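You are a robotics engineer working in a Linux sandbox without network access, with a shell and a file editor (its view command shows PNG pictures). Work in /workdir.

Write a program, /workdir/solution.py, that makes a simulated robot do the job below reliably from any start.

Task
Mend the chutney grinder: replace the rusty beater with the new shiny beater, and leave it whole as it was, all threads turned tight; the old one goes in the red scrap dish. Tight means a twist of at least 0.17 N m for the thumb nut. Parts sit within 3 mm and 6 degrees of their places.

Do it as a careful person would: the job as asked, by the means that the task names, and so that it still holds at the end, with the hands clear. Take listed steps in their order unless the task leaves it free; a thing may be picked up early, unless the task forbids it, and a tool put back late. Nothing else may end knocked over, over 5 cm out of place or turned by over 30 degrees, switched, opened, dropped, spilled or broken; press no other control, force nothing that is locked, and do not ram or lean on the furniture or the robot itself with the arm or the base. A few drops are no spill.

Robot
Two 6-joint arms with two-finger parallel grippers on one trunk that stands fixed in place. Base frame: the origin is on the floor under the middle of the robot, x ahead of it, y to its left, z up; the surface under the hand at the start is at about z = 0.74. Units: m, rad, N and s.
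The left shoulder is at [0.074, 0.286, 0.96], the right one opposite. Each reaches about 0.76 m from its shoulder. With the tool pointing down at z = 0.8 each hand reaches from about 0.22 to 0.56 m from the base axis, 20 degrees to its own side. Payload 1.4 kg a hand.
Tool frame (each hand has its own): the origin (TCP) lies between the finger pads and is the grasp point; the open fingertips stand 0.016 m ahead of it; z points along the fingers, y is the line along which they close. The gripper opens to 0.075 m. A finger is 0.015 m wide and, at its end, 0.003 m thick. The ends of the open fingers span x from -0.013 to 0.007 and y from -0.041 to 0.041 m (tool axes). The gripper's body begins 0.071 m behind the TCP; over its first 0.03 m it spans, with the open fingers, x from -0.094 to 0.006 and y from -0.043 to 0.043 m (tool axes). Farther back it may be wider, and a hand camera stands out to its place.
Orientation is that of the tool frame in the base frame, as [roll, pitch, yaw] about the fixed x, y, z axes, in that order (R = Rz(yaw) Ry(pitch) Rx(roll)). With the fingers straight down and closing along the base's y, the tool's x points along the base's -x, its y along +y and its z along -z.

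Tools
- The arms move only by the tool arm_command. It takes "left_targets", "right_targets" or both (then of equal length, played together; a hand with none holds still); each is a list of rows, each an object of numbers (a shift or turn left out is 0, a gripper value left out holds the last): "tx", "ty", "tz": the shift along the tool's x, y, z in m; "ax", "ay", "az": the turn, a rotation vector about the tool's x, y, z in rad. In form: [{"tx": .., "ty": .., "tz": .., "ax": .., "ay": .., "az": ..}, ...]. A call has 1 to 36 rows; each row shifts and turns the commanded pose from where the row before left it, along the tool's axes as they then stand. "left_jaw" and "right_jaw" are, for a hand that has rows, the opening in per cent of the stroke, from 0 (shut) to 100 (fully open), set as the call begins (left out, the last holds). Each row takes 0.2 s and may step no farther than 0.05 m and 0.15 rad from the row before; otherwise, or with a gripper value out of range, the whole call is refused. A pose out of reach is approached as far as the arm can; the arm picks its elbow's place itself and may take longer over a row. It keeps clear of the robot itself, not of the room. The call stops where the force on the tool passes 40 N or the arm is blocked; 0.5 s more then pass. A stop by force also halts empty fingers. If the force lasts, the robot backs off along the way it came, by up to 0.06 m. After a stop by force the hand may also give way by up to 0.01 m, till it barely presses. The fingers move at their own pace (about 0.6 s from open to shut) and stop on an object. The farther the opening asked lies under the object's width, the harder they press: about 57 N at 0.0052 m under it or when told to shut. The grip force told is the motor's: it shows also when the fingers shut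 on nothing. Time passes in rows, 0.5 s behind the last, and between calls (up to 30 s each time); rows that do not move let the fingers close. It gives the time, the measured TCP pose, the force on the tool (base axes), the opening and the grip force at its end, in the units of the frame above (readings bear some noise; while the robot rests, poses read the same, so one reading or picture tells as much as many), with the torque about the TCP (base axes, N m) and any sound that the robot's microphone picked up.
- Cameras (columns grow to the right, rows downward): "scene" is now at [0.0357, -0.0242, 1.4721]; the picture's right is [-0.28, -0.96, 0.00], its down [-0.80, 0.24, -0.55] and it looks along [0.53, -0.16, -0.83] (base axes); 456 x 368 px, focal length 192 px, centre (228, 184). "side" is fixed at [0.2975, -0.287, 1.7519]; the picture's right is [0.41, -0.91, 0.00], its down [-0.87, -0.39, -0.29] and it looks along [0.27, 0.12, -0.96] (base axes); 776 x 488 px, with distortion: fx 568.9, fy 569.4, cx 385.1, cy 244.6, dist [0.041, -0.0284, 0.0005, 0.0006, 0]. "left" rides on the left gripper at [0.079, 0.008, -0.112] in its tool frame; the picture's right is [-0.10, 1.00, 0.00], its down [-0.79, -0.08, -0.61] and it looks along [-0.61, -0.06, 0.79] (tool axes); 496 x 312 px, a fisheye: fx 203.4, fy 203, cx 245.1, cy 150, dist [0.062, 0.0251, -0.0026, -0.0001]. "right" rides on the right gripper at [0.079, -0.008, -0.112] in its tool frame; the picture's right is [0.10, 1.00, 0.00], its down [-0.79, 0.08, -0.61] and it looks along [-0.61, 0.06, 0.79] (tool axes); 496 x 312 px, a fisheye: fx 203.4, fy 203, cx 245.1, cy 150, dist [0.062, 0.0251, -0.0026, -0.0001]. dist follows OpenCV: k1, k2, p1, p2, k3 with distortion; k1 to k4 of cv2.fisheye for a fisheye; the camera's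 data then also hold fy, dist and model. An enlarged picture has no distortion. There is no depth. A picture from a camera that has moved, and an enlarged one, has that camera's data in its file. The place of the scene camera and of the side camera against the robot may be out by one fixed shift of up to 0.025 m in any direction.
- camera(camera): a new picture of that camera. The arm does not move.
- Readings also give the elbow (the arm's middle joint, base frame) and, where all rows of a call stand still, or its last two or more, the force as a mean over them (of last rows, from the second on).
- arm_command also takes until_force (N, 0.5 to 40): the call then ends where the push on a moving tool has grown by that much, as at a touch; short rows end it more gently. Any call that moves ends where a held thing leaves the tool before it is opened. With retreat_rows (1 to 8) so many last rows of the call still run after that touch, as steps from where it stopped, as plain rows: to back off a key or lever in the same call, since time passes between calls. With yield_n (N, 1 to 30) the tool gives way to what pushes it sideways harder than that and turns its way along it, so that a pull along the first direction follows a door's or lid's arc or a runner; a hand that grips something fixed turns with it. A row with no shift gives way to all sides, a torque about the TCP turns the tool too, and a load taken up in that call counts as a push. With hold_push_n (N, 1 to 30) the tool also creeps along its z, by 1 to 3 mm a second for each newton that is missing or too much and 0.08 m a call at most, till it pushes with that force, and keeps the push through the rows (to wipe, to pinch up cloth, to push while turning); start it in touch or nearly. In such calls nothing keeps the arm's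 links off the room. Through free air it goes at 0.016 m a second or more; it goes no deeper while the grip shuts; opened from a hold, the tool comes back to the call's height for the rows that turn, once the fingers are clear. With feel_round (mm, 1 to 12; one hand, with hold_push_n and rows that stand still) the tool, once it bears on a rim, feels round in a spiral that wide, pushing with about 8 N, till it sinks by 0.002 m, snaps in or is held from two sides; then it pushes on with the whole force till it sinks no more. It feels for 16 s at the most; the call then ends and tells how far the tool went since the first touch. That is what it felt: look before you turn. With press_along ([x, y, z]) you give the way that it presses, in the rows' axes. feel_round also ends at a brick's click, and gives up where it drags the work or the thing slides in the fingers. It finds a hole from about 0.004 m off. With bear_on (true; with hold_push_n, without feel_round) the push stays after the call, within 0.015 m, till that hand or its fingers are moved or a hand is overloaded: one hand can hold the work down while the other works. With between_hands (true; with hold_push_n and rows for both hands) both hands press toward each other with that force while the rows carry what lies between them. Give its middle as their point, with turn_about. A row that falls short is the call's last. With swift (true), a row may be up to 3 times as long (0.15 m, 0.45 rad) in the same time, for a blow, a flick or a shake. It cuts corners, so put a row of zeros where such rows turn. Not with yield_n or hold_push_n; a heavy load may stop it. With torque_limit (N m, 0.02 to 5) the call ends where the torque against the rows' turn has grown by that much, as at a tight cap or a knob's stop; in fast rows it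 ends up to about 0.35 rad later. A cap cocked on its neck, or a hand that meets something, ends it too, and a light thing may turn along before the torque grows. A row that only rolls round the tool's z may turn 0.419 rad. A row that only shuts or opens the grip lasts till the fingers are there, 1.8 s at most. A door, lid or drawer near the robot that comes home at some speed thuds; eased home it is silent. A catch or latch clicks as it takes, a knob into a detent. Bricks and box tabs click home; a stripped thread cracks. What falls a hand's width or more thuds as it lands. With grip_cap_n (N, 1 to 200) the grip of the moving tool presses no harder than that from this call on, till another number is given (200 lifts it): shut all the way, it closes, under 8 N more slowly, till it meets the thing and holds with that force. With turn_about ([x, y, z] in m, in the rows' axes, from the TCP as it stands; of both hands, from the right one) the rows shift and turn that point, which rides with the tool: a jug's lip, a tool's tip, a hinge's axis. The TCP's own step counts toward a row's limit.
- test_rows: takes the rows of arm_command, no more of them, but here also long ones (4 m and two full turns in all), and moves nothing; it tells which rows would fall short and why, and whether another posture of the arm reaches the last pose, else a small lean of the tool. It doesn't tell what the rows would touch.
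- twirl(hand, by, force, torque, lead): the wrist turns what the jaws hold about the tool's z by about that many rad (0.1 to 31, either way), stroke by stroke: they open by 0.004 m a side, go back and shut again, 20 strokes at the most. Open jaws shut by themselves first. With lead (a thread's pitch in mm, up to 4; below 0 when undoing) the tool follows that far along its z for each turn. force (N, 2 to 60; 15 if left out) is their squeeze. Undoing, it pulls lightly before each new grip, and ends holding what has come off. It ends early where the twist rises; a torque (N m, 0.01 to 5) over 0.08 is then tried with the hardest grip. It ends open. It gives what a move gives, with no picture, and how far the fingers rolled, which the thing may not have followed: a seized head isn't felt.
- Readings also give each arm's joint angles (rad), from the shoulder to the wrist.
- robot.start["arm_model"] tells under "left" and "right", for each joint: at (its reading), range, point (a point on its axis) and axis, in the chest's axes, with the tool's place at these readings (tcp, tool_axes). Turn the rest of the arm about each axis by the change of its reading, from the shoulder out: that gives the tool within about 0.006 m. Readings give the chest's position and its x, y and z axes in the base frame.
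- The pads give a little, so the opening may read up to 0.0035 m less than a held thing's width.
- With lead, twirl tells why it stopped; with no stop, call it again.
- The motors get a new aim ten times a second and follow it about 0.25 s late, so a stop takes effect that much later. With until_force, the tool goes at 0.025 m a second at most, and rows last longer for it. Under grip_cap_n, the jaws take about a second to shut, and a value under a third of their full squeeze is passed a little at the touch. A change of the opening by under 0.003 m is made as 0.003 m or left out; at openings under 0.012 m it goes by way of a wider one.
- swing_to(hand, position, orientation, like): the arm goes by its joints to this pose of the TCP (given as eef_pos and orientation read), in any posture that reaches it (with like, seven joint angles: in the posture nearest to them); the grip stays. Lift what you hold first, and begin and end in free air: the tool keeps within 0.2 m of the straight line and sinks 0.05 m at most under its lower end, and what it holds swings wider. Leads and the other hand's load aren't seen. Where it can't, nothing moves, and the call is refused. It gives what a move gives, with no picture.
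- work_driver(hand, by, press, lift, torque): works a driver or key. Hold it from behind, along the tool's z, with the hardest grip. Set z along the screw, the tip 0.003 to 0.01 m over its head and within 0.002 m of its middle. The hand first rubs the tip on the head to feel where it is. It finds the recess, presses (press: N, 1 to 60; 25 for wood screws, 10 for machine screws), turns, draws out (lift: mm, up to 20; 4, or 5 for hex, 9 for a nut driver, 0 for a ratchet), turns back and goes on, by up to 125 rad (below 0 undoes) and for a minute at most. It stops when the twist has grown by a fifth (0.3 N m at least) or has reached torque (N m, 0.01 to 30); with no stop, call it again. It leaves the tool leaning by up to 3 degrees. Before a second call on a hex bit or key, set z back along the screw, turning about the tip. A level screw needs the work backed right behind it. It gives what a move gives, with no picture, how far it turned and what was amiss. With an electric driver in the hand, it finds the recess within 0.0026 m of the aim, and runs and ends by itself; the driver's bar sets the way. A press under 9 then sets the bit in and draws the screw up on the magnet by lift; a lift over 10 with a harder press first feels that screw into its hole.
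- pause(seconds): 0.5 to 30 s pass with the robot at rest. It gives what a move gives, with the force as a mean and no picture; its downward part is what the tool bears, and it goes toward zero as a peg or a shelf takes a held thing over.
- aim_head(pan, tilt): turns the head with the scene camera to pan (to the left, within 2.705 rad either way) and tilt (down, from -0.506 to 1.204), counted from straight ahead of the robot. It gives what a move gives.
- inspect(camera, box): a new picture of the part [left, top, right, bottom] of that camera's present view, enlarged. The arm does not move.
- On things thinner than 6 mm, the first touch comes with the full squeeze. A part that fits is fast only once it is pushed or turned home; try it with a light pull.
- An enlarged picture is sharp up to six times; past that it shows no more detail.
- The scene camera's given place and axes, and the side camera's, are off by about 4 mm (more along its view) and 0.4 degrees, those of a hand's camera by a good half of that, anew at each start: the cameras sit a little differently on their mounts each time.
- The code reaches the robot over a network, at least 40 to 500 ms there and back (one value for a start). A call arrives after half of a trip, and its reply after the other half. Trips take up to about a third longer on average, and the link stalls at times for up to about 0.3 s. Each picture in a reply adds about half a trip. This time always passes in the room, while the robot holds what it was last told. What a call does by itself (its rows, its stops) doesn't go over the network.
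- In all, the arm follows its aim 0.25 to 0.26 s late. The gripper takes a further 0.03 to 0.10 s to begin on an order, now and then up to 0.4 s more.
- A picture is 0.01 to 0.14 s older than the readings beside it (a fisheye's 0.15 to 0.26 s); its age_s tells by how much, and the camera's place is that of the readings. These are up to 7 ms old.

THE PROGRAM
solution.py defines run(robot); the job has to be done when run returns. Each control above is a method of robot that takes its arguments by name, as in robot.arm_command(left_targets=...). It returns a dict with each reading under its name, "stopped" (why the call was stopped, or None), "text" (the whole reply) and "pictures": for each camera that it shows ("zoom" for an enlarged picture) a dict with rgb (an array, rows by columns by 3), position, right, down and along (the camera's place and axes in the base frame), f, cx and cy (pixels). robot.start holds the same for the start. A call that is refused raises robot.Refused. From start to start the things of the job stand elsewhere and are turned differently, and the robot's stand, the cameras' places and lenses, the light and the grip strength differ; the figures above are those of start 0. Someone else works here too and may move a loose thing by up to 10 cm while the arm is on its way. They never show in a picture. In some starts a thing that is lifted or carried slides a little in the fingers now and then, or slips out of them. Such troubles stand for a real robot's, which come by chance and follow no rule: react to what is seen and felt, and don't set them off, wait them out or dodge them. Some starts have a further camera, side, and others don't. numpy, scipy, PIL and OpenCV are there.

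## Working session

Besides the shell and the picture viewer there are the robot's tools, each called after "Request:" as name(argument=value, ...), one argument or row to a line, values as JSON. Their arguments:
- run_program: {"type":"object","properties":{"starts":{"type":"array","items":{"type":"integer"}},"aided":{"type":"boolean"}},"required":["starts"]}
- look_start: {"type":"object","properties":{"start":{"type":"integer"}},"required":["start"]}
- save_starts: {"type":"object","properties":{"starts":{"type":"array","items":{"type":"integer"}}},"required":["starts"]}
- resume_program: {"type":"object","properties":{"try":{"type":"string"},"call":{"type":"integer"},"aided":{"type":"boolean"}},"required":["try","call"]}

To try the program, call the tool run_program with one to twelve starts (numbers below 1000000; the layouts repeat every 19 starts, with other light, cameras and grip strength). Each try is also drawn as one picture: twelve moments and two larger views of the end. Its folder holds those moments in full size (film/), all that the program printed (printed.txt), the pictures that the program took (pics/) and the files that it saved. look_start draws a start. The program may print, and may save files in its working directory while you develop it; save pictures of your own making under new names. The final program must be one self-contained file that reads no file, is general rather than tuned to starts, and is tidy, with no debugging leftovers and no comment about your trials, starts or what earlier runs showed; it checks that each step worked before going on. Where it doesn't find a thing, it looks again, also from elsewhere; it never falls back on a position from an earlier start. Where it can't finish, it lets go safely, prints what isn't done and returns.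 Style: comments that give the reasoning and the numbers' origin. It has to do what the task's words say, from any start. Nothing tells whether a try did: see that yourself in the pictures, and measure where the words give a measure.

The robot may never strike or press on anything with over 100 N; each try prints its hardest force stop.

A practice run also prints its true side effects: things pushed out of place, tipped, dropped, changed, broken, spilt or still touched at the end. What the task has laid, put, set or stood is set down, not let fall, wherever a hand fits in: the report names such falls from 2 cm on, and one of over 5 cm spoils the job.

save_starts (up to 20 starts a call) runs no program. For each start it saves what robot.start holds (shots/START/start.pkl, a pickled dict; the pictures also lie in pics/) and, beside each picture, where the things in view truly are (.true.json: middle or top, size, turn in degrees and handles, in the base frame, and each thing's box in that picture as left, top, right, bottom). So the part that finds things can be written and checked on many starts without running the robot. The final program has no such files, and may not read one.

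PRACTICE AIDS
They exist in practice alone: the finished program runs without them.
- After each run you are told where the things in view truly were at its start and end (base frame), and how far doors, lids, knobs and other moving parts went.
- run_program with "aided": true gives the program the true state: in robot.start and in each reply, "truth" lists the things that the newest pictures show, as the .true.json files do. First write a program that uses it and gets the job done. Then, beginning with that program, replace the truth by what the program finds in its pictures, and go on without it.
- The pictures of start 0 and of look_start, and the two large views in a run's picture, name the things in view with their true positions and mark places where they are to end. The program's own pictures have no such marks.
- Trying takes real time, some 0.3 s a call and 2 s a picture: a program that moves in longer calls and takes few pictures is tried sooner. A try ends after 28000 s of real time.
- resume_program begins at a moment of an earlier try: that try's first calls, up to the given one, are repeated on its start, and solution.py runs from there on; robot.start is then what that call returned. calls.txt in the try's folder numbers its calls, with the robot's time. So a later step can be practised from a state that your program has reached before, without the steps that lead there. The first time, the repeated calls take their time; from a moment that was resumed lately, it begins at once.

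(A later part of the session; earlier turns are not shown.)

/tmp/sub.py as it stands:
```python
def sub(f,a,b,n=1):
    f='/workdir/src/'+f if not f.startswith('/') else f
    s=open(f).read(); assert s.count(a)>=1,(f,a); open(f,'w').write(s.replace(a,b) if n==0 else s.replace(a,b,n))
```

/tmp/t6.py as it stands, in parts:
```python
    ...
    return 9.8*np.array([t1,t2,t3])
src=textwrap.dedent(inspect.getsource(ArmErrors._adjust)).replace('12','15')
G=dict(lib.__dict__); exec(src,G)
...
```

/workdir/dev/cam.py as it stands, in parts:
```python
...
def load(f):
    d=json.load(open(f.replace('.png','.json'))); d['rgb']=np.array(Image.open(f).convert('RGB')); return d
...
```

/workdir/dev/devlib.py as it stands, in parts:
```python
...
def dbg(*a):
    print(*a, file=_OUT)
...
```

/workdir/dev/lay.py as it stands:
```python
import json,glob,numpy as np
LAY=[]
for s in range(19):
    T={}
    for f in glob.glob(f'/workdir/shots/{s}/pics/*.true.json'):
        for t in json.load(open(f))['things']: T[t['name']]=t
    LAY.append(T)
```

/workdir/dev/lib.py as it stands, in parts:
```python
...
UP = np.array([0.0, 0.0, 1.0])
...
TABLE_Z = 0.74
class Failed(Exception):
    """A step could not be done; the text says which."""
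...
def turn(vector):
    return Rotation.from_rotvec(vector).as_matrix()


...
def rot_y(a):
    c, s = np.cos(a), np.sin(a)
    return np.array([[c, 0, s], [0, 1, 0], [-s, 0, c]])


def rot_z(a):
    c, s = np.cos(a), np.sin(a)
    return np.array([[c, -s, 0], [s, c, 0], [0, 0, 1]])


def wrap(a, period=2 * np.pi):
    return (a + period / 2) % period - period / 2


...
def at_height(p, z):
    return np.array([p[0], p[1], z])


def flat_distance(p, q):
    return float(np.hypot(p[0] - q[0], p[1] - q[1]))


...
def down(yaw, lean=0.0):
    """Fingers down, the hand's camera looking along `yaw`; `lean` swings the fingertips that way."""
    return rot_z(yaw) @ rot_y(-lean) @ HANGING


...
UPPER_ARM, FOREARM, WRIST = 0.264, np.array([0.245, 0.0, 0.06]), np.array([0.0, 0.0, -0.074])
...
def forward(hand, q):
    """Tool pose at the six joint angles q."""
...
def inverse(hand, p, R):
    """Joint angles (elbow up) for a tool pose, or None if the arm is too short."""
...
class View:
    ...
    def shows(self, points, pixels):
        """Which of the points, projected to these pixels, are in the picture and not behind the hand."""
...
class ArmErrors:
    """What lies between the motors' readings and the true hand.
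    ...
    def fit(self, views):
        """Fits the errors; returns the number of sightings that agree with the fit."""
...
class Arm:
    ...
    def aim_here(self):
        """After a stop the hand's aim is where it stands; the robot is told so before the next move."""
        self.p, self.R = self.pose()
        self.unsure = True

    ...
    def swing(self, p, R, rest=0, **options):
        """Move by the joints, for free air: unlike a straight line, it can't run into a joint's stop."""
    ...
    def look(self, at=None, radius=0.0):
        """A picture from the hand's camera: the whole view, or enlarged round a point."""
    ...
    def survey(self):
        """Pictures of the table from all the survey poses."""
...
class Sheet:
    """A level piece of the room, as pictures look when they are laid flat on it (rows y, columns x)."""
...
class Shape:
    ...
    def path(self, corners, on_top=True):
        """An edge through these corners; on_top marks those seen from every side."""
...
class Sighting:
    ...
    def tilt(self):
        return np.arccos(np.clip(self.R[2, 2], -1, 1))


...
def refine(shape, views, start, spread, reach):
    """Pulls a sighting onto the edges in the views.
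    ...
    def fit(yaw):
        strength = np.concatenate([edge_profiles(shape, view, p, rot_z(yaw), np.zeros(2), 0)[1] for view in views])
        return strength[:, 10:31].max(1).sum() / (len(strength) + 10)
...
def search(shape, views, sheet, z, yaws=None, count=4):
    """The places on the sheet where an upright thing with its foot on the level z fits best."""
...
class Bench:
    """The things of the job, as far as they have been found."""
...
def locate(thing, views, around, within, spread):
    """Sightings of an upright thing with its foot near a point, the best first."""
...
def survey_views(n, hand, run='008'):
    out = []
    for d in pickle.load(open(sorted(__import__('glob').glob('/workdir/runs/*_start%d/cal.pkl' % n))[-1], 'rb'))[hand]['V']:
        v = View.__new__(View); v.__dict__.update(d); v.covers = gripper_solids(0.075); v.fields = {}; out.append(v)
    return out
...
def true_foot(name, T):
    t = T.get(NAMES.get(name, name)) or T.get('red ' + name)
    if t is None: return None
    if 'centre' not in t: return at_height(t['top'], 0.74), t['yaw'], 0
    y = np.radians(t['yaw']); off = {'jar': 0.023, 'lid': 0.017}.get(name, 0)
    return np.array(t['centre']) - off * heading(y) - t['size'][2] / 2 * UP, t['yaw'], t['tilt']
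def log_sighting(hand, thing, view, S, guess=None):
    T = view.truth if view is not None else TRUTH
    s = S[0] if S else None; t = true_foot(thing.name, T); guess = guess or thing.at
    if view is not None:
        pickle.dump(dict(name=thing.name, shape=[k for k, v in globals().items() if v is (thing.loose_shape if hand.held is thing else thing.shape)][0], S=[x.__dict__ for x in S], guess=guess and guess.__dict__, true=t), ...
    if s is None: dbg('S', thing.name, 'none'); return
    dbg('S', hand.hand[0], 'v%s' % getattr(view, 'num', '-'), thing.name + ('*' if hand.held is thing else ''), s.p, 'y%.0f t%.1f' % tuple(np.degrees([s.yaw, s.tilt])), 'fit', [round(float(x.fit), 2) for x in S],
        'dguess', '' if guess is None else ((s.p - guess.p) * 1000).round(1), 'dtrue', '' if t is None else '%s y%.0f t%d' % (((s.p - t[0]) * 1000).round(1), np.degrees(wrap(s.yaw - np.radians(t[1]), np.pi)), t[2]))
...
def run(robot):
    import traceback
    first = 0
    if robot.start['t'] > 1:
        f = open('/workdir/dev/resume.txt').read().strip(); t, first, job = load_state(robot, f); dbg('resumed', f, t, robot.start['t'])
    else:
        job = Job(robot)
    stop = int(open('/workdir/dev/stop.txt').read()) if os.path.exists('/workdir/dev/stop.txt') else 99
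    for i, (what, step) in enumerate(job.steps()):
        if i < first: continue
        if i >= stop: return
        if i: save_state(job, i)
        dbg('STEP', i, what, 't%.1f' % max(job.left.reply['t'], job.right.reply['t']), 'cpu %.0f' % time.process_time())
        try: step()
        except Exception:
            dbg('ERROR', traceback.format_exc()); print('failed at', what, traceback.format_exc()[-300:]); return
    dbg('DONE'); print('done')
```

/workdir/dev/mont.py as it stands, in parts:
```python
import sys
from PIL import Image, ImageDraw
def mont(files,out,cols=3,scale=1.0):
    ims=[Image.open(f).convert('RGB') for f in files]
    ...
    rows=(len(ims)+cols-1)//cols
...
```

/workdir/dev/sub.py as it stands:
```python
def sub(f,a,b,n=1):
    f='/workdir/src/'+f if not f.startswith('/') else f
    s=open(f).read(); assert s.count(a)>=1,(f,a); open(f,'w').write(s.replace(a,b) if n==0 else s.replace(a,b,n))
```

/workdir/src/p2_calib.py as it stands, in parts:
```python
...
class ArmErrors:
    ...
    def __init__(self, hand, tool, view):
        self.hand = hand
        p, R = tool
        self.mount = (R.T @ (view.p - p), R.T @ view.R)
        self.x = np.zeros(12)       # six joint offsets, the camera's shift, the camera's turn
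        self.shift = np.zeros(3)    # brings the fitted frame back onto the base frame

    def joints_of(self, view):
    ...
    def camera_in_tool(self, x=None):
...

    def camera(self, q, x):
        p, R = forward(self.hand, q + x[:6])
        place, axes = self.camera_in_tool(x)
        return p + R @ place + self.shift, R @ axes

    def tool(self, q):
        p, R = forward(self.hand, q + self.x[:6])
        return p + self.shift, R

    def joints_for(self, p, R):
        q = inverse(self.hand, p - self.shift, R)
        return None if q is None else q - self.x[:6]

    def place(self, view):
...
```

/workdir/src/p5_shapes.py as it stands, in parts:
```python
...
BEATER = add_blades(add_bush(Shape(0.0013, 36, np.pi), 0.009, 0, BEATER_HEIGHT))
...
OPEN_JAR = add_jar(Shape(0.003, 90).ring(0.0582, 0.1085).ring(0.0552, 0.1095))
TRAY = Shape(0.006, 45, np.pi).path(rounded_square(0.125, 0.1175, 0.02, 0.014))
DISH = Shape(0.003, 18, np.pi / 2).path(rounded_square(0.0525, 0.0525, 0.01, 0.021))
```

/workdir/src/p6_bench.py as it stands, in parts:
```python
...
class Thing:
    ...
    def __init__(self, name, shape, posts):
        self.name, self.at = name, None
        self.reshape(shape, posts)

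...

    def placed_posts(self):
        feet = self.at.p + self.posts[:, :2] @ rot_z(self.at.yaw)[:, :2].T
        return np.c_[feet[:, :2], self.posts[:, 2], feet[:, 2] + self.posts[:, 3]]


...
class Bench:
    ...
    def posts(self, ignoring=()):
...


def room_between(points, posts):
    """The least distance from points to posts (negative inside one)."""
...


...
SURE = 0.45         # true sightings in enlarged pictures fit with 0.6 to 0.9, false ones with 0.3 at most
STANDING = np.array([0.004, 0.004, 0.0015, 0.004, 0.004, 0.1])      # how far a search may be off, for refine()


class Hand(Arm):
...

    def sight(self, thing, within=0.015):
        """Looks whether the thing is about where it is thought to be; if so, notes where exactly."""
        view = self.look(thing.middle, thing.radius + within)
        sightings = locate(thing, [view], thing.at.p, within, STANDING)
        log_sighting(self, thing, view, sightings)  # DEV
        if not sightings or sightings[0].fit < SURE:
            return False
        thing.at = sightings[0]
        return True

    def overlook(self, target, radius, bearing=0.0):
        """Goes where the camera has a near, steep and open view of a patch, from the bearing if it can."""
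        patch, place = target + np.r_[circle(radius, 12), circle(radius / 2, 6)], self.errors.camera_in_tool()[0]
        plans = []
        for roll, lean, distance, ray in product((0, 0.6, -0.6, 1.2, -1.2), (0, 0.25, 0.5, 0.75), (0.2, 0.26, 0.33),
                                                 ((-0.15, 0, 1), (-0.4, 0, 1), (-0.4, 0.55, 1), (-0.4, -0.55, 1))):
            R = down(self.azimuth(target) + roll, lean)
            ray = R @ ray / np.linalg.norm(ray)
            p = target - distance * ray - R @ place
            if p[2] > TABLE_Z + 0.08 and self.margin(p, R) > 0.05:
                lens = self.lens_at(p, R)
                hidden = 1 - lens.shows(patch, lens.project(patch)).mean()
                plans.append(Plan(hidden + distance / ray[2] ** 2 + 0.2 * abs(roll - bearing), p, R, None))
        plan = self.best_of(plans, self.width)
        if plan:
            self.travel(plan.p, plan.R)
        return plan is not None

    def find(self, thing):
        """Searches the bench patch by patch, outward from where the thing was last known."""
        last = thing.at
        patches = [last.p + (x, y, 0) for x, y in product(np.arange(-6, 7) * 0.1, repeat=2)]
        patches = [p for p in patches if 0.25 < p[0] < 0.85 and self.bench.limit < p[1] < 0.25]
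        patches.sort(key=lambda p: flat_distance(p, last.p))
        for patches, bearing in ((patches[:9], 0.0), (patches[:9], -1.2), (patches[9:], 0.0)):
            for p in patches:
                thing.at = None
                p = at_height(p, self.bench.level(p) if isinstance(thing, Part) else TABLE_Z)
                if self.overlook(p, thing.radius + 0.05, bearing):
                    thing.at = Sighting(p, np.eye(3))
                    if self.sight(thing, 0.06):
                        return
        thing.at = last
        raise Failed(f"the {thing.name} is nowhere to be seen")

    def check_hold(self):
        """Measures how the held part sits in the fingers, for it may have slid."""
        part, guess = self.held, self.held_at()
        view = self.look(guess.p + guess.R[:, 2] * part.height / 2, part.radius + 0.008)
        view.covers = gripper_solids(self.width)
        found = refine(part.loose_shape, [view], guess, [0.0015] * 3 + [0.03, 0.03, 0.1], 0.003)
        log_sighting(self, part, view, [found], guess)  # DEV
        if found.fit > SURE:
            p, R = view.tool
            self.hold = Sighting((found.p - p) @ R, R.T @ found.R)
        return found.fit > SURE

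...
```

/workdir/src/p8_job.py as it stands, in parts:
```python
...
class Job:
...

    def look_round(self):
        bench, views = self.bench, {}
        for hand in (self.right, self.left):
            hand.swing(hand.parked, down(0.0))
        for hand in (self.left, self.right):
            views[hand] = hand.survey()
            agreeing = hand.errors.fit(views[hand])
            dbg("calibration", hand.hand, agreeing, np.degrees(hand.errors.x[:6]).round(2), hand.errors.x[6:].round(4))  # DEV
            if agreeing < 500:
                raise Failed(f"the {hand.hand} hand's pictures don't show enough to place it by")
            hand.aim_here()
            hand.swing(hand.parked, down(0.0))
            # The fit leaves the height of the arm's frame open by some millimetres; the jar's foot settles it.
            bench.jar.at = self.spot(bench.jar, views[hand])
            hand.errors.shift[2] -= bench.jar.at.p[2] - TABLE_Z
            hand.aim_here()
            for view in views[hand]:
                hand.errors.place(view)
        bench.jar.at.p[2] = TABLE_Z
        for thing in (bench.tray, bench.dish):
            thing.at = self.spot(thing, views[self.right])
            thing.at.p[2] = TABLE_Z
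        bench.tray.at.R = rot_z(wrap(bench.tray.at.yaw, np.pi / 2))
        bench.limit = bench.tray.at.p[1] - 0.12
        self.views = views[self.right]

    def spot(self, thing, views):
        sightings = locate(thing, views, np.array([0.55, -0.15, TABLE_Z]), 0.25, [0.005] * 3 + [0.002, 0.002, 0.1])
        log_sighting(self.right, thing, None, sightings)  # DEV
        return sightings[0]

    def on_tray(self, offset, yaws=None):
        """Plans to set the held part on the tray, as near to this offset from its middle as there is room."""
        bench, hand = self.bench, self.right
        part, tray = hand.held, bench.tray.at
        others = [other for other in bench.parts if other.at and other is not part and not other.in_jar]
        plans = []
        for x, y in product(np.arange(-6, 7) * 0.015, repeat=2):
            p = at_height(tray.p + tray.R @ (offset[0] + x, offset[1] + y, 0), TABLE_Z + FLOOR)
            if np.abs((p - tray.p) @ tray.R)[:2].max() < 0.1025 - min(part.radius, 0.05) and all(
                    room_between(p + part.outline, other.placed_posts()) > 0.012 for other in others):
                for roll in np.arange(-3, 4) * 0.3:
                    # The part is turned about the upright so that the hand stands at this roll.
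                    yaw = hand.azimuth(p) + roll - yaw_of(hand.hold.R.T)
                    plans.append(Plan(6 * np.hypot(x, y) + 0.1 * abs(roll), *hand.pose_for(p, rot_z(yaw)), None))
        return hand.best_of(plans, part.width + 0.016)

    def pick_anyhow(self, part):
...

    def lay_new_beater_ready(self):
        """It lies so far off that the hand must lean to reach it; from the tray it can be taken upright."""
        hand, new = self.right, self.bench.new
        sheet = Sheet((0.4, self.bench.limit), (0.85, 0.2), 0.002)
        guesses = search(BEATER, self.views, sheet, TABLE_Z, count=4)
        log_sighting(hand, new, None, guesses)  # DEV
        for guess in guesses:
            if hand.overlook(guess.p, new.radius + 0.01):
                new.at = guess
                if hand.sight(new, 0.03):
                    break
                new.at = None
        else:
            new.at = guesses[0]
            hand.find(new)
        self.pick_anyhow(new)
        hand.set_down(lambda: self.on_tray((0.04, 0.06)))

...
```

```bash
cd /workdir && sed -i "s/\.replace('12','15')/.replace('12','15').replace('18','21')/" /tmp/t6.py && (python3 /tmp/t6.py 0 4 5 > /tmp/a.txt &  python3 /tmp/t6.py 13 16 18 > /tmp/b.txt; wait); cat /tmp/a.txt /tmp/b.txt
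```

```text
0 r 2343 [ 0.91 -0.56 -2.34 -1.35  0.22] [] play [1.2 1.1 1.1 1.  1.9 1. ] err 0.64 tray [ 2.5 -7.9 -3.2] n [ 1.18 -0.06]
0 r 2344 [ 0.45 -0.51 -2.31 -1.36  0.24] [ 1.41 -0.7   4.39] play [1.2 0.5 0.4 0.7 1.9 1. ] err 0.64 tray [ 2.1 -7.8 -5.6] n [ 1.29 -0.09]
0 l 2764 [ 0.18 -0.81 -2.32  1.57  3.23] [] play [0.9 1.2 1.1 1.2 1.8 1.2] err 0.69 
0 l 2761 [-0.16 -0.4  -2.17  1.57  3.27] [ 1.38 -2.98  8.2 ] play [1.  0.7 0.4 0.6 1.8 1.1] err 0.69 
4 r 2674 [ 0.92 -0.23 -0.45 -0.24  4.36] [] play [1.4 1.3 1.1 1.  2.  1.1] err 0.58 tray [-0.8 -4.  -2.6] n [ 1.11 -0.24]
4 r 2677 [ 0.59 -0.52 -0.58 -0.29  4.4 ] [0.8  1.56 5.01] play [1.4 0.9 0.5 0.6 2.  1. ] err 0.58 tray [-3.6 -4.9 -6. ] n [ 1.21 -0.31]
4 l 2264 [ 0.79 -0.4   4.09  0.18 -3.45] [] play [1.7 1.4 1.2 1.5 1.8 0.8] err 0.65 
4 l 2267 [ 0.44 -0.17  3.98  0.15 -3.4 ] [ 0.98 -0.81 10.46] play [1.6 1.1 0.4 0.7 1.8 0.9] err 0.64 
5 r 3189 [ 0.75 -0.45 -4.28 -1.35  0.71] [] play [1.6 1.  1.  1.1 2.1 1.2] err 0.57 tray [  2.9 -11.6  -2. ] n [ 1.16 -0.23]
5 r 3189 [ 0.43 -0.14 -4.2  -1.35  0.73] [ 1.25 -2.19  5.8 ] play [1.6 0.7 0.6 0.8 2.1 1.2] err 0.56 tray [  4.5 -10.6  -2.3] n [ 1.29 -0.26]
5 l 2187 [ 1.1  -0.64  0.87 -1.03 -2.97] [] play [0.9 1.5 1.2 1.  2.  0.8] err 0.73 
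5 l 2189 [ 0.52 -0.17  1.15 -1.02 -2.93] [ 2.04 -3.66  7.27] play [0.8 0.9 0.5 0.5 1.9 0.8] err 0.72 
13 r 2646 [ 0.7  -0.13 -0.07  0.76 -0.47] [] play [1.3 1.3 1.1 0.8 1.6 0.9] err 0.62 tray [-1.  -2.4 -1.7] n [ 1.11 -0.31]
13 r 2648 [ 0.24 -0.48 -0.15  0.72 -0.44] [1.19 1.67 3.2 ] play [1.3 0.7 0.4 0.5 1.6 0.8] err 0.62 tray [-4.2 -3.5 -5.9] n [ 1.31 -0.39]
13 l 2401 [ 0.53 -0.28  7.61  1.68 -1.33] [] play [1.6 1.3 1.4 1.8 1.8 0.9] err 0.66 
13 l 2402 [ 0.34 -0.17  7.44  1.61 -1.25] [ 0.5  -0.13 13.11] play [1.5 1.  0.7 0.6 1.9 0.9] err 0.66 
16 r 2076 [ 0.4  -0.02  2.75  1.55 -4.71] [] play [1.4 1.3 1.2 1.2 1.7 0.7] err 0.72 tray [-4.6  4.2 -4.9] n [ 0.44 -0.31]
16 r 2076 [-0.17 -0.23  2.54  1.49 -4.65] [0.86 2.29 7.53] play [1.4 0.6 0.4 0.5 1.8 0.7] err 0.71 tray [-8.3  3.1 -9.1] n [ 0.75 -0.54]
16 l 2232 [ 1.07 -0.64 -1.88 -1.43 -1.08] [] play [0.8 1.2 1.1 1.  1.9 1.2] err 0.68 
16 l 2233 [ 0.67 -0.23 -1.68 -1.43 -1.03] [ 1.4  -2.96  8.21] play [0.8 0.8 0.5 0.5 1.9 1.1] err 0.68 
18 r 2416 [ 0.89 -0.08 -0.18 -0.47  0.1 ] [] play [1.5 1.1 1.2 1.3 2.  0.9] err 0.58 tray [ 0.9 -0.8 -4.6] n [ 1.3  -0.15]
18 r 2421 [ 0.61 -0.57 -0.42 -0.53  0.14] [0.52 2.93 5.9 ] play [1.5 0.6 0.4 0.8 2.  0.9] err 0.58 tray [-3.6 -2.5 -8.7] n [ 1.47 -0.27]
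18 l 1682 [ 0.86 -0.1   2.89 -0.15  4.08] [] play [1.2 1.3 1.2 1.1 1.8 0.8] err 0.75 
18 l 1684 [ 0.37 -0.13  2.86 -0.19  4.12] [1.31 0.11 7.6 ] play [1.2 0.6 0.4 0.4 1.8 0.8] err 0.74 
```

```bash
cd /workdir && cat > /tmp/t6.py <<'E'
import sys; sys.path.insert(0,'/workdir/dev')
from ov import *
import lib, glob, inspect, textwrap
from lay import LAY
def grav(hand,q):
    # gravity torque (towards increasing q) from a simple mass model
    def U(q):
        p,R=forward(hand,q); a=q[1]; f=q[1]+q[2]-np.pi/2
        ze=UPPER_ARM*np.cos(a); zf=(rot_y(f)@FOREARM)[2]
        return 9.8*(1.2*ze*.5+1.0*(ze+.5*zf)+0.4*(ze+zf)+0.9*(p+R@np.array([-0.035,0,-0.11]))[2])
    return np.array([-(U(q+1e-5*e)-U(q))/1e-5 for e in np.eye(6)])
_C={}
def feats(hand,q):
    k=(hand,)+tuple(q.round(1))
    if k not in _C: _C[k]=grav(hand,q)
    g=_C[k]; F=np.zeros((6,N))
    for i in range(1,6): F[i,i-1]=g[i]
    if N>5:
        for i in range(3,6): F[i,2+i]=np.tanh(g[i]/0.05)
    return F
N=int(sys.argv[1])
src=textwrap.dedent(inspect.getsource(ArmErrors._adjust)).replace('18','@').replace('12',str(12+N)).replace('@',str(18+N))
G=dict(lib.__dict__); exec(src,G)
class E2(ArmErrors):
    SPREAD=np.r_[ArmErrors.SPREAD,[0.02]*N]
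    def camera(self,q,x):
        if len(x)>12: q=q+feats(self.hand,q)@x[12:]
        return super().camera(q,x[:12])
    def _adjust(self,*a):
        self.x=np.r_[self.x,np.zeros(N)]; return G['_adjust'](self,*a)
for n in map(int,sys.argv[2:]):
  D=pickle.load(open(glob.glob('/workdir/runs/008_start%d/cal.pkl'%n)[0],'rb'))
  for h in ('right','left'):
    for C in (E2,):
        vs=survey_views(n,h); e=C.__new__(C); e.__dict__.update(D[h]['E']); e.x=np.zeros(12); e.shift=np.zeros(3)
        k=e.fit(vs); o=''
        if h=='right':
            b=Bench(); th=b.tray; t=true_foot(th.name,LAY[n]); S=locate(th,vs,at_height(t[0],.74),0.03,[0.005]*3+[0.02,0.02,0.1])[0]
            o='tray %s n %s'%(((S.p-t[0])*1e3).round(1),np.degrees(S.R[:2,2]).round(2))
        print(n,h[0],np.degrees(e.x[1:6]).round(1),(e.x[12:]*1e3).round(1),'play',(e.debug['play'].std(0)*1e3).round(1),o,flush=True)
E
(python3 /tmp/t6.py 5 0 4 5 13 16 18 > /tmp/a.txt &  python3 /tmp/t6.py 8 0 4 5 13 16 18 > /tmp/b.txt; wait); cat /tmp/a.txt /tmp/b.txt
```

```text
Traceback (most recent call last):
  File "/tmp/t6.py", line 23, in <module>
    G=dict(lib.__dict__); exec(src,G)
                          ~~~~^^^^^^^
  File "<string>", line 14
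    slopes[i, :, k] = np.r_[turn_of(R 23 axes[i].T), p - places[i]] / 1e-6
                                    ^^^^
SyntaxError: invalid syntax. Perhaps you forgot a comma?
Traceback (most recent call last):
  File "/tmp/t6.py", line 23, in <module>
    G=dict(lib.__dict__); exec(src,G)
                          ~~~~^^^^^^^
  File "<string>", line 14
    slopes[i, :, k] = np.r_[turn_of(R 26 axes[i].T), p - places[i]] / 1e-6
                                    ^^^^
SyntaxError: invalid syntax. Perhaps you forgot a comma?
```

```bash
cd /workdir && sed -i "s/replace('18','@')/replace('18','QQ')/; s/replace('@',str/replace('QQ',str/" /tmp/t6.py && (python3 /tmp/t6.py 5 0 4 5 13 16 18 > /tmp/a.txt &  python3 /tmp/t6.py 8 0 4 5 13 16 18 > /tmp/b.txt; wait); cat /tmp/a.txt /tmp/b.txt
```

```text
0 r [ 0.4 -0.5 -2.5 -1.3  0.2] [ 1.4 -0.8  6.4 19.4  5.3] play [1.2 0.5 0.5 0.8 0.7 0.8] tray [ 2.5 -7.5 -5.6] n [ 1.24 -0.22]
0 l [-0.1 -0.3 -2.3  1.6  3.2] [ 1.2 -3.4 12.2 18.3 10.4] play [0.9 0.7 0.4 0.7 0.6 0.9] 
4 r [ 0.6 -0.5 -0.6 -0.3  4.4] [ 0.8  1.3  7.7 19.9 11.4] play [1.4 0.9 0.6 0.7 0.9 0.8] tray [-2.9 -4.6 -6.2] n [ 1.11 -0.4 ]
4 l [ 0.5 -0.2  3.9  0.2 -3.4] [ 0.8 -0.7 15.5 19.9  9.7] play [1.5 1.1 0.4 0.6 0.8 0.8] 
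5 r [ 0.4 -0.1 -4.3 -1.3  0.7] [ 1.2 -2.2  8.  21.1  7. ] play [1.6 0.6 0.5 0.8 0.9 1.1] tray [  5.  -10.4  -2.4] n [ 1.23 -0.4 ]
5 l [ 0.5 -0.1  1.1 -1.  -3. ] [ 1.9 -4.1 10.8 19.7  3.7] play [0.8 0.9 0.5 0.4 0.8 0.6] 
13 r [ 0.2 -0.5 -0.3  0.7 -0.5] [ 1.2  1.8  5.4 17.1  6.8] play [1.3 0.7 0.4 0.6 0.6 0.7] tray [-4.1 -3.5 -6.2] n [ 1.27 -0.51]
13 l [ 0.4 -0.2  7.4  1.6 -1.3] [ 0.3 -0.1 19.4 20.9  6.3] play [1.4 1.  0.7 0.6 0.5 0.9] 
16 r [-0.2 -0.3  2.3  1.5 -4.7] [ 0.8  2.9 11.4 20.1  3.5] play [1.4 0.6 0.4 0.5 0.5 0.6] tray [ -8.5   3.  -10. ] n [ 0.68 -0.67]
16 l [ 0.7 -0.1 -1.8 -1.4 -1.1] [ 1.2 -3.3 12.6 19.7 10.6] play [0.7 0.8 0.5 0.5 0.7 0.9] 
18 r [ 0.6 -0.6 -0.4 -0.5  0.1] [ 0.6  2.6  8.8 20.9  5.3] play [1.5 0.6 0.5 0.8 0.6 0.7] tray [-3.1 -2.2 -8.7] n [ 1.37 -0.38]
18 l [ 0.4 -0.1  2.7 -0.2  4.1] [ 1.1  0.2 12.4 20.6  1.8] play [1.2 0.6 0.4 0.5 0.6 0.7] 
0 r [ 0.4 -0.5 -2.5 -1.3  0.2] [ 1.3 -0.8 -0.5  2.   0.3  1.9  2.6  1.8] play [1.2 0.5 0.5 0.7 0.7 0.8] tray [ 2.8 -7.3 -5.4] n [ 1.16 -0.27]
0 l [-0.2 -0.3 -2.3  1.6  3.2] [ 1.1 -3.5  8.6  1.6  0.4  1.1  2.4  3.9] play [0.9 0.6 0.4 0.7 0.6 0.7] 
4 r [ 0.6 -0.6 -0.7 -0.2  4.4] [ 0.7  1.3  3.5 -1.1  0.3  1.2  3.1  4.2] play [1.4 0.9 0.6 0.6 0.8 0.5] tray [-2.4 -4.5 -6. ] n [ 1.02 -0.46]
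4 l [ 0.4 -0.2  3.8  0.2 -3.4] [ 0.6 -0.7  9.3 -2.9  0.2  1.8  3.4  3.7] play [1.4 1.  0.3 0.6 0.7 0.6] 
5 r [ 0.4 -0.2 -4.3 -1.3  0.7] [ 1.1 -2.1  3.2  0.7  0.2  1.3  3.   2.3] play [1.6 0.6 0.5 0.8 0.8 1. ] tray [  5.3 -10.3  -2.7] n [ 1.1  -0.45]
5 l [ 0.5 -0.1  1.  -1.  -3. ] [ 1.8 -4.   7.  -1.2  0.1  1.1  3.1  1.2] play [0.9 0.9 0.5 0.5 0.6 0.6] 
13 r [ 0.2 -0.5 -0.3  0.8 -0.5] [1.1 2.  0.6 0.5 0.1 1.3 2.5 2.5] play [1.3 0.6 0.5 0.5 0.5 0.5] tray [-3.8 -3.4 -6.4] n [ 1.12 -0.52]
13 l [ 0.4 -0.2  7.3  1.7 -1.3] [ 0.2 -0.2 13.5  2.1  0.2  1.7  2.9  2.3] play [1.4 1.  0.6 0.6 0.5 0.8] 
16 r [-0.2 -0.3  2.3  1.5 -4.7] [0.7 2.9 8.4 1.4 0.1 0.9 2.8 1.3] play [1.4 0.5 0.4 0.5 0.4 0.5] tray [-8.2  3.2 -9.8] n [ 0.61 -0.73]
16 l [ 0.7 -0.2 -1.9 -1.4 -1.1] [ 1.1 -3.1 12.7 -2.   0.3  0.1  3.1  4.1] play [0.6 0.7 0.5 0.6 0.6 0.7] 
18 r [ 0.6 -0.6 -0.5 -0.5  0.1] [0.5 2.5 3.  2.7 0.2 1.6 2.7 1.8] play [1.5 0.6 0.5 0.8 0.5 0.6] tray [-2.7 -2.  -8.3] n [ 1.33 -0.45]
18 l [ 0.4 -0.1  2.7 -0.1  4.1] [1.1 0.  6.7 1.5 0.  1.6 3.  0.4] play [1.2 0.6 0.3 0.4 0.5 0.7] 
```

```bash
cd /workdir && python3 - <<'E'
import sys; sys.path.insert(0,'/workdir/dev')
from sub import sub
sub('p2_calib.py','''        self.shift = np.zeros(3)    # brings the fitted frame back onto the base frame
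''','''        self.tilt, self.shift = np.eye(3), np.zeros(3)      # bring the arm's frame onto the base frame
''')
sub('p2_calib.py','''        p, R = forward(self.hand, q + x[:6])
        place, axes = self.camera_in_tool(x)
        return p + R @ place + self.shift, R @ axes

    def tool(self, q):
        p, R = forward(self.hand, q + self.x[:6])
        return p + self.shift, R

    def joints_for(self, p, R):
        q = inverse(self.hand, p - self.shift, R)
        return None if q is None else q - self.x[:6]
''','''        p, R = self.tool(q, x)
        place, axes = self.camera_in_tool(x)
        return p + R @ place, R @ axes

    def tool(self, q, x=None):
        p, R = forward(self.hand, q + (self.x if x is None else x)[:6])
        return self.tilt @ p + self.shift, self.tilt @ R

    def joints_for(self, p, R):
        q = inverse(self.hand, (p - self.shift) @ self.tilt, self.tilt.T @ R)
        return None if q is None else q - self.x[:6]

    def level(self, point, normal):
        """Turns and lifts the frame so that the plane through the point becomes the table."""
        righting = turn(np.cross(normal, UP))
        self.tilt, self.shift = righting @ self.tilt, righting @ (self.shift - point) + at_height(point, TABLE_Z)
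''')
sub('p5_shapes.py','0.1175, 0.02, 0.014))','0.1175, 0.02, 0.011))')
sub('p5_shapes.py','0.0525, 0.01, 0.021))','0.0525, 0.01, 0.016))')
s=open('/workdir/src/p8_job.py').read()
a=s.index('    def look_round('); b=s.index('    def on_tray(')
new='''    def look_round(self):
        bench, views = self.bench, {}
        for hand in (self.right, self.left):
            hand.swing(hand.parked, down(0.0))
        for hand in (self.left, self.right):
            views[hand] = hand.survey()
            agreeing = hand.errors.fit(views[hand])
            dbg("calibration", hand.hand, agreeing, np.degrees(hand.errors.x[:6]).round(2), hand.errors.x[6:].round(4))  # DEV
            if agreeing < 500:
                raise Failed(f"the {hand.hand} hand's pictures don't show enough to place it by")
            hand.aim_here()
            hand.swing(hand.parked, down(0.0))
        # The arms' frames are out by some millimetres in height, and the trunk leans by about a degree.
        # The tray's wide rim tells what is level, and the jar's foot how high the table is.
        normal = self.spot(bench.tray, views[self.right], 0.03).R[:, 2]
        for hand in (self.left, self.right):
            hand.errors.level(self.spot(bench.jar, views[hand], 0.03).p, normal)
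            hand.aim_here()
            for view in views[hand]:
                hand.errors.place(view)
        self.views = views[self.right]
        for thing in (bench.jar, bench.tray, bench.dish):
            thing.at = self.spot(thing, self.views, 0.002)
            thing.at.p[2] = TABLE_Z
        bench.tray.at.R = rot_z(wrap(bench.tray.at.yaw, np.pi / 2))
        bench.limit = bench.tray.at.p[1] - 0.12

    def spot(self, thing, views, tilt):
        """Finds a large thing anywhere on the bench, from the survey's pictures."""
        sightings = locate(thing, views, np.array([0.55, -0.15, TABLE_Z]), 0.25, [0.005] * 3 + [tilt, tilt, 0.1])
        log_sighting(self.right, thing, None, sightings)  # DEV
        if sightings[0].fit < SURE:
            raise Failed(f"the {thing.name} is nowhere to be seen")
        return sightings[0]

'''
s=s[:a]+new+s[b:]
a=s.index('        sheet = Sheet((0.4, self.bench.limit)'); b=s.index('        self.pick_anyhow(new)')
new='''        sheet = Sheet((0.4, bench.limit), (0.85, 0.2), 0.002)
        guesses = [guess for guess in search(BEATER, self.views, sheet, TABLE_Z, count=200)
                   if bench.level(guess.p) == TABLE_Z and room_between(guess.p[None], bench.posts()) > 0.025]
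        log_sighting(hand, new, None, guesses[:4])  # DEV
        new.at = guesses[0]
        hand.find(new)
'''
s=s[:a]+new+s[b:]
s=s.replace('hand, new = self.right, self.bench.new','hand, bench, new = self.right, self.bench, self.bench.new')
open('/workdir/src/p8_job.py','w').write(s)

s=open('/workdir/src/p6_bench.py').read()
a=s.index('    def sight(self'); b=s.index('    def overlook(')
new='''    def sight(self, thing, within=0.015, around=None):
        """Looks whether the thing is about where it is thought to be; if so, notes where exactly."""
        around = thing.at.p if around is None else around
        view = self.look(around + thing.height / 2 * UP, thing.radius + within)
        # A large thing shows its distance well; a small one is better placed by what it lies on.
        spread = [0.004, 0.004, 0.003 if thing.radius > 0.05 else 0.0015, 0.004, 0.004, 0.1]
        sightings = locate(thing, [view], around, within, spread)
        log_sighting(self, thing, view, sightings)  # DEV
        if sightings[0].fit < SURE:
            return False
        thing.at, thing.lost = sightings[0], False
        return True

'''
s=s[:a]+new+s[b:]
a=s.index('    def find(self'); b=s.index('    def check_hold(')
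new='''    def view(self, thing, within=0.03):
        """Like sight(), but first goes where all of the thing shows."""
        return self.overlook(thing.middle, thing.radius + 0.01) and self.sight(thing, within)

    def find(self, thing):
        """Looks where the thing was last known, then searches the bench outward from there."""
        last = thing.at.p
        patches = [last + (x, y, 0) for x, y in product(np.arange(-6, 7) * 0.1, repeat=2)]
        patches = [p for p in patches if 0.25 < p[0] < 0.85 and self.bench.limit < p[1] < 0.25]
        patches.sort(key=lambda p: flat_distance(p, last))
        thing.lost = True
        if self.view(thing):
            return
        for patches, bearing in ((patches[:9], 0.0), (patches[:9], -1.2), (patches[9:], 0.0)):
            for p in patches:
                p = at_height(p, self.bench.level(p) if isinstance(thing, Part) else TABLE_Z)
                if self.overlook(p + thing.height / 2 * UP, thing.radius + 0.05, bearing):
                    if self.sight(thing, 0.06, p) and self.view(thing):
                        return
                    thing.lost = True
        raise Failed(f"the {thing.name} is nowhere to be seen")

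'''
s=s[:a]+new+s[b:]
s=s.replace('''STANDING = np.array([0.004, 0.004, 0.0015, 0.004, 0.004, 0.1])      # how far a search may be off, for refine()
''','')
s=s.replace('''        self.name, self.at = name, None
''','''        self.name, self.at, self.lost = name, None, False
''')
s=s.replace('''    def placed_posts(self):
''','''    def placed_posts(self):
        if self.lost:       # it may be anywhere round there
            return np.array([[*self.at.p[:2], self.radius + 0.1, self.at.p[2] + self.height]])
''')
open('/workdir/src/p6_bench.py','w').write(s)
E
dev/b.sh; cat dev/mock.py | head -80
```

```text
# kinematic dry run of the planning on the 19 layouts
import sys; sys.path.insert(0,'/workdir/dev')
import lib
from lib import *
from lay import LAY
import traceback
START=pickle.load(open('/workdir/shots/0/start.pkl','rb'))
class Rob:
    start=START
    class Refused(Exception): pass
LOG=[]
class MH(Hand):
    _w=0.075; rows=0; want=0.0; heard='pop snap'; tq=0
    def pose(self): return (self.p,self.R) if hasattr(self,'p') else Arm.pose(self)
    width=property(lambda s:s._w)
    force=property(lambda s:np.array([0,0,s.fz]));fz=0
    torque=property(lambda s:np.array([0,0,s.tq]))
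    def reset(self): self.command=forward(self.hand,self.errors.joints_for(self.p,self.R));self.trim=np.zeros(3);self.unsure=False
    def _send(self,rows,jaw=None,**o):
        MH.rows+=len(rows)+4
        if jaw is not None: self._w=jaw if jaw>0 else self.want
        if 'torque_limit' in o: 
            self.n=getattr(self,'n',0)+1
            return self.n<14
        return True
    def follow(self,poses,**o):
        m=min(self.margin(*x) for x in poses);self.worst=min(getattr(self,'worst',9),m)
        return super().follow(poses,**o)
    def sight(self,thing,within=0): 
        MH.looks+=1
        if thing is self.bench.jar and thing.shape is CLOSED_JAR: self.want=0.0133
        lens=self.lens_at(self.p,self.R);P,_=thing.shape.seen_from((lens.p-thing.at.p)@thing.at.R);P=thing.at.p+P@thing.at.R.T
        v=lens.shows(P,lens.project(P)).mean()
        if v<0.6: LOG.append('vis:%s%.2f'%(thing.name,v))
        return True
    def check_hold(self): MH.looks+=1;return True
    def best_of(self,plans,opening,ignoring=()):
        b=super().best_of(plans,opening,ignoring)
        if b and isinstance(b.detail,tuple): self.want=b.detail[1]
        self.last=b and (b,self.margin(b.p,b.R),self.clearance([(b.p,b.R)],opening,ignoring,True))
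        return b
    def grasp(self,part,planner):
        self.want=part.width;return super().grasp(part,planner)
    def grip(self,o,**k):
        if o==0 and self.p[2]<0.83 and self.R[2,2]>-0.8 and self.bench.jar.at and flat_distance(self.p,self.bench.jar.at.p)<0.115 and self.p[2]>0.8: self.want=0.021
        if getattr(self,'last',None) and np.linalg.norm(self.last[0].p-self.p)<0.003:
            b,m,c=self.last;self.last=None
            LOG.append('%s[L%.2f r%.1f m%.2f c%.0f%s]'%('G' if o==0 else 'P',np.arccos(-b.R[2,2]),wrap(yaw_of(b.R)-self.azimuth(b.p)),m,c*1e3,' fall%.0f'%(b.detail*1e3) if isinstance(b.detail,float) else ' blade' if b.detail and b.detail[1]<0.01 else ''))
        return super().grip(o,**k)
def dry(n,T=None,verbose=False,rng=None):
    T=T or LAY[n];lib.Hand=MH;LOG.clear();MH.rows=MH.looks=0
    lib.dbg=lambda *a:(LOG.append('jar:%s%s%.2f'%(a[1][0],'H' if a[2] else 'f',a[4])) if a[0]=='jar move' else None)
    lib.log_sighting=lambda *a:None
    j=Job(Rob);b=j.bench
    for h in (j.left,j.right):
        h.p,h.R=h.parked,down(0)
        if rng is not None: h.errors.x[1:6]=rng.normal(0,1,5)*[.01,.01,.05,.05,.05]
    for t in (b.jar,b.tray,b.dish,b.new):
        p,y,_=true_foot(t.name,T);t.at=Sighting(at_height(p,0.74),rot_z(np.radians(y)))
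    b.tray.at.R=np.eye(3);b.limit=b.tray.at.p[1]-0.12
    g=b.new.at;b.new.at=None;lib.search=lambda *a,**k:[g];j.views=[]
    cnt=[0]
    def free():
        cnt[0]+=1;return cnt[0]==5
    j.nut_is_free=free
    t0=time.time()
    for i,(what,step) in enumerate(j.steps()):
        if i==0: continue
        LOG.append('|%d'%i)
        if 'tighten' in what: MH.torque=property(lambda s:np.array([0,0,(j.free_yaws[1]-yaw_of(s.R))*0.5]))
        try: step()
        except Failed as e: LOG.append('FAILED '+str(e));break
    print(n,' '.join(LOG),'worst %.2f %.2f'%(j.left.worst if hasattr(j.left,'worst') else 9,j.right.worst),'t%d looks%d cpu%.0f'%(MH.rows*0.2,MH.looks,time.time()-t0))
if __name__=='__main__':
    for n in [int(a) for a in sys.argv[1:]] or range(19): dry(n)
```

```bash
cd /workdir && sed -i 's/def sight(self,thing,within=0): /def sight(self,thing,within=0,around=None):\n        thing.lost=False/' dev/mock.py && sed -i 's/b.new.at=None;lib.search/b.new.at=None;b.new.lost=False;lib.search/' dev/mock.py && python3 dev/mock.py 5 18 2>&1 | cut -c1-900; rm -f dev/stop.txt
```

```text
5 |1 G[L0.35 r-0.1 m0.48 c43] P[L0.35 r0.0 m1.00 c19] |2 jar:rf0.25 |3 vis:jar0.55 |4 G[L0.00 r-1.4 m0.42 c39] P[L0.00 r-0.3 m0.86 c13] |5 P[L0.00 r0.0 m0.83 c15] |6 G[L0.30 r-0.2 m0.99 c10] P[L0.30 r0.0 m0.69 c13] |7 G[L0.38 r0.2 m1.16 c5] P[L0.40 r0.0 m0.52 c15 fall0] |8 G[L0.38 r0.0 m0.96 c18] |9 G[L0.30 r0.0 m0.69 c13] |10 G[L0.00 r0.2 m0.82 c13] |11 |12 G[L0.00 r-0.3 m0.86 c14] |13 jar:rf0.25 worst 0.14 0.10 t620 looks37 cpu4
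18 |1 G[L0.90 r0.2 m0.24 c11 blade] P[L0.90 r0.0 m0.68 c13] |2 jar:lf0.50 jar:rf0.50 |3 |4 G[L0.00 r-1.3 m0.30 c39] P[L0.00 r0.6 m0.59 c11] |5 P[L0.00 r0.0 m0.86 c17] |6 G[L0.30 r-0.4 m0.88 c10] P[L0.30 r-0.0 m1.16 c18] |7 G[L0.38 r0.3 m1.07 c5] P[L1.05 r0.0 m0.17 c5 fall15] |8 G[L0.38 r1.6 m0.43 c30] |9 G[L0.30 r0.6 m1.16 c13] |10 G[L0.00 r0.2 m0.86 c13] |11 |12 G[L0.00 r0.6 m0.59 c26] |13 jar:rf0.25 jar:lf0.50 worst 0.10 0.10 t669 looks41 cpu5
```

Request:
run_program(
  starts=[5],
  aided=true,
)

```text
start 5: the program ran to its end; ended at 853 s after 461 calls; force stops 0; side effects: chutney jar is still touched; chutney lid is still touched; picture: runs/037_start5/film.png
truly, at the start (base frame, m): chutney jar middle [0.395, -0.019, 0.795], turned -72.0 degrees; shiny beater middle [0.578, -0.137, 0.749], turned -78.0 degrees; sealing collar middle [0.388, 0.003, 0.813], turned -72.0 degrees; thumb nut middle [0.388, 0.003, 0.827], turned -72.0 degrees; chutney jar lid middle [0.393, -0.013, 0.864], turned -72.0 degrees; rusty beater middle [0.388, 0.003, 0.799], turned -72.0 degrees; scrap dish top [0.612, -0.295, 0.744], turned -92.0 degrees; brass tray middle [0.398, -0.333, 0.748], turned -90.0 degrees; filter lid middle [0.323, 0.262, 0.753], turned -90.0 degrees; filter pot middle [0.423, 0.257, 0.775], turned -90.0 degrees; pressing disc middle [0.328, 0.362, 0.769], turned -90.0 degrees; pierced cup middle [0.423, 0.362, 0.773], turned -90.0 degrees; red scrap dish middle [0.612, -0.295, 0.751], turned -92.0 degrees
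truly, at the end (base frame, m): chutney jar middle [0.4, -0.066, 0.795], turned 133.0 degrees; shiny beater middle [0.416, -0.083, 0.799], turned -45.0 degrees; sealing collar middle [0.415, -0.084, 0.813], turned 118.0 degrees; thumb nut middle [0.415, -0.083, 0.827], turned 143.0 degrees; chutney jar lid middle [0.406, -0.068, 0.884], turned 133.0 degrees; rusty beater middle [0.616, -0.297, 0.753], turned 90.0 degrees; scrap dish top [0.612, -0.295, 0.744], turned -92.0 degrees; filter lid middle [0.323, 0.262, 0.753], turned -90.0 degrees; filter pot middle [0.423, 0.257, 0.775], turned -90.0 degrees; brass tray middle [0.398, -0.333, 0.748], turned -90.0 degrees; red scrap dish middle [0.612, -0.295, 0.751], turned -92.0 degrees; leaflet middle [0.757, 0.009, 0.889], turned -80.0 degrees; pressing disc middle [0.328, 0.362, 0.769], turned -90.0 degrees; pierced cup middle [0.423, 0.362, 0.773], turned -90.0 degrees; napkin middle [0.632, 0.313, 0.758], its own corners [[0.551, 0.354, 0.741], [0.606, 0.26, 0.741], [0.758, 0.276, 0.741], [0.608, 0.364, 0.747]], 20% lying open
truly, parts that move: red gift box right inner wall turns from 90 (shut) to 0 (open) degrees: 0 at the start, 0 to 0 on the way, 0 at the end; red gift box right wall top turns from 90 (shut) to 0 (open) degrees: 0 at the start, 0 to 0 on the way, 0 at the end; red gift box right front ear turns from 90 (shut) to 0 (open) degrees: -0 at the start, -0 to -0 on the way, -0 at the end; red gift box right outer wall turns from 90 (shut) to 0 (open) degrees: -0 at the start, -0 to -0 on the way, -0 at the end
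failed at shut the lid Traceback (most recent call last):
  File "solution.py", line 1866, in run
    try: step()
         ~~~~^^
  File "solution.py", line 1761, in shut_lid
    raise Failed("the lid doesn't snap shut")
<run_path>.Failed: the lid doesn't snap shut
```

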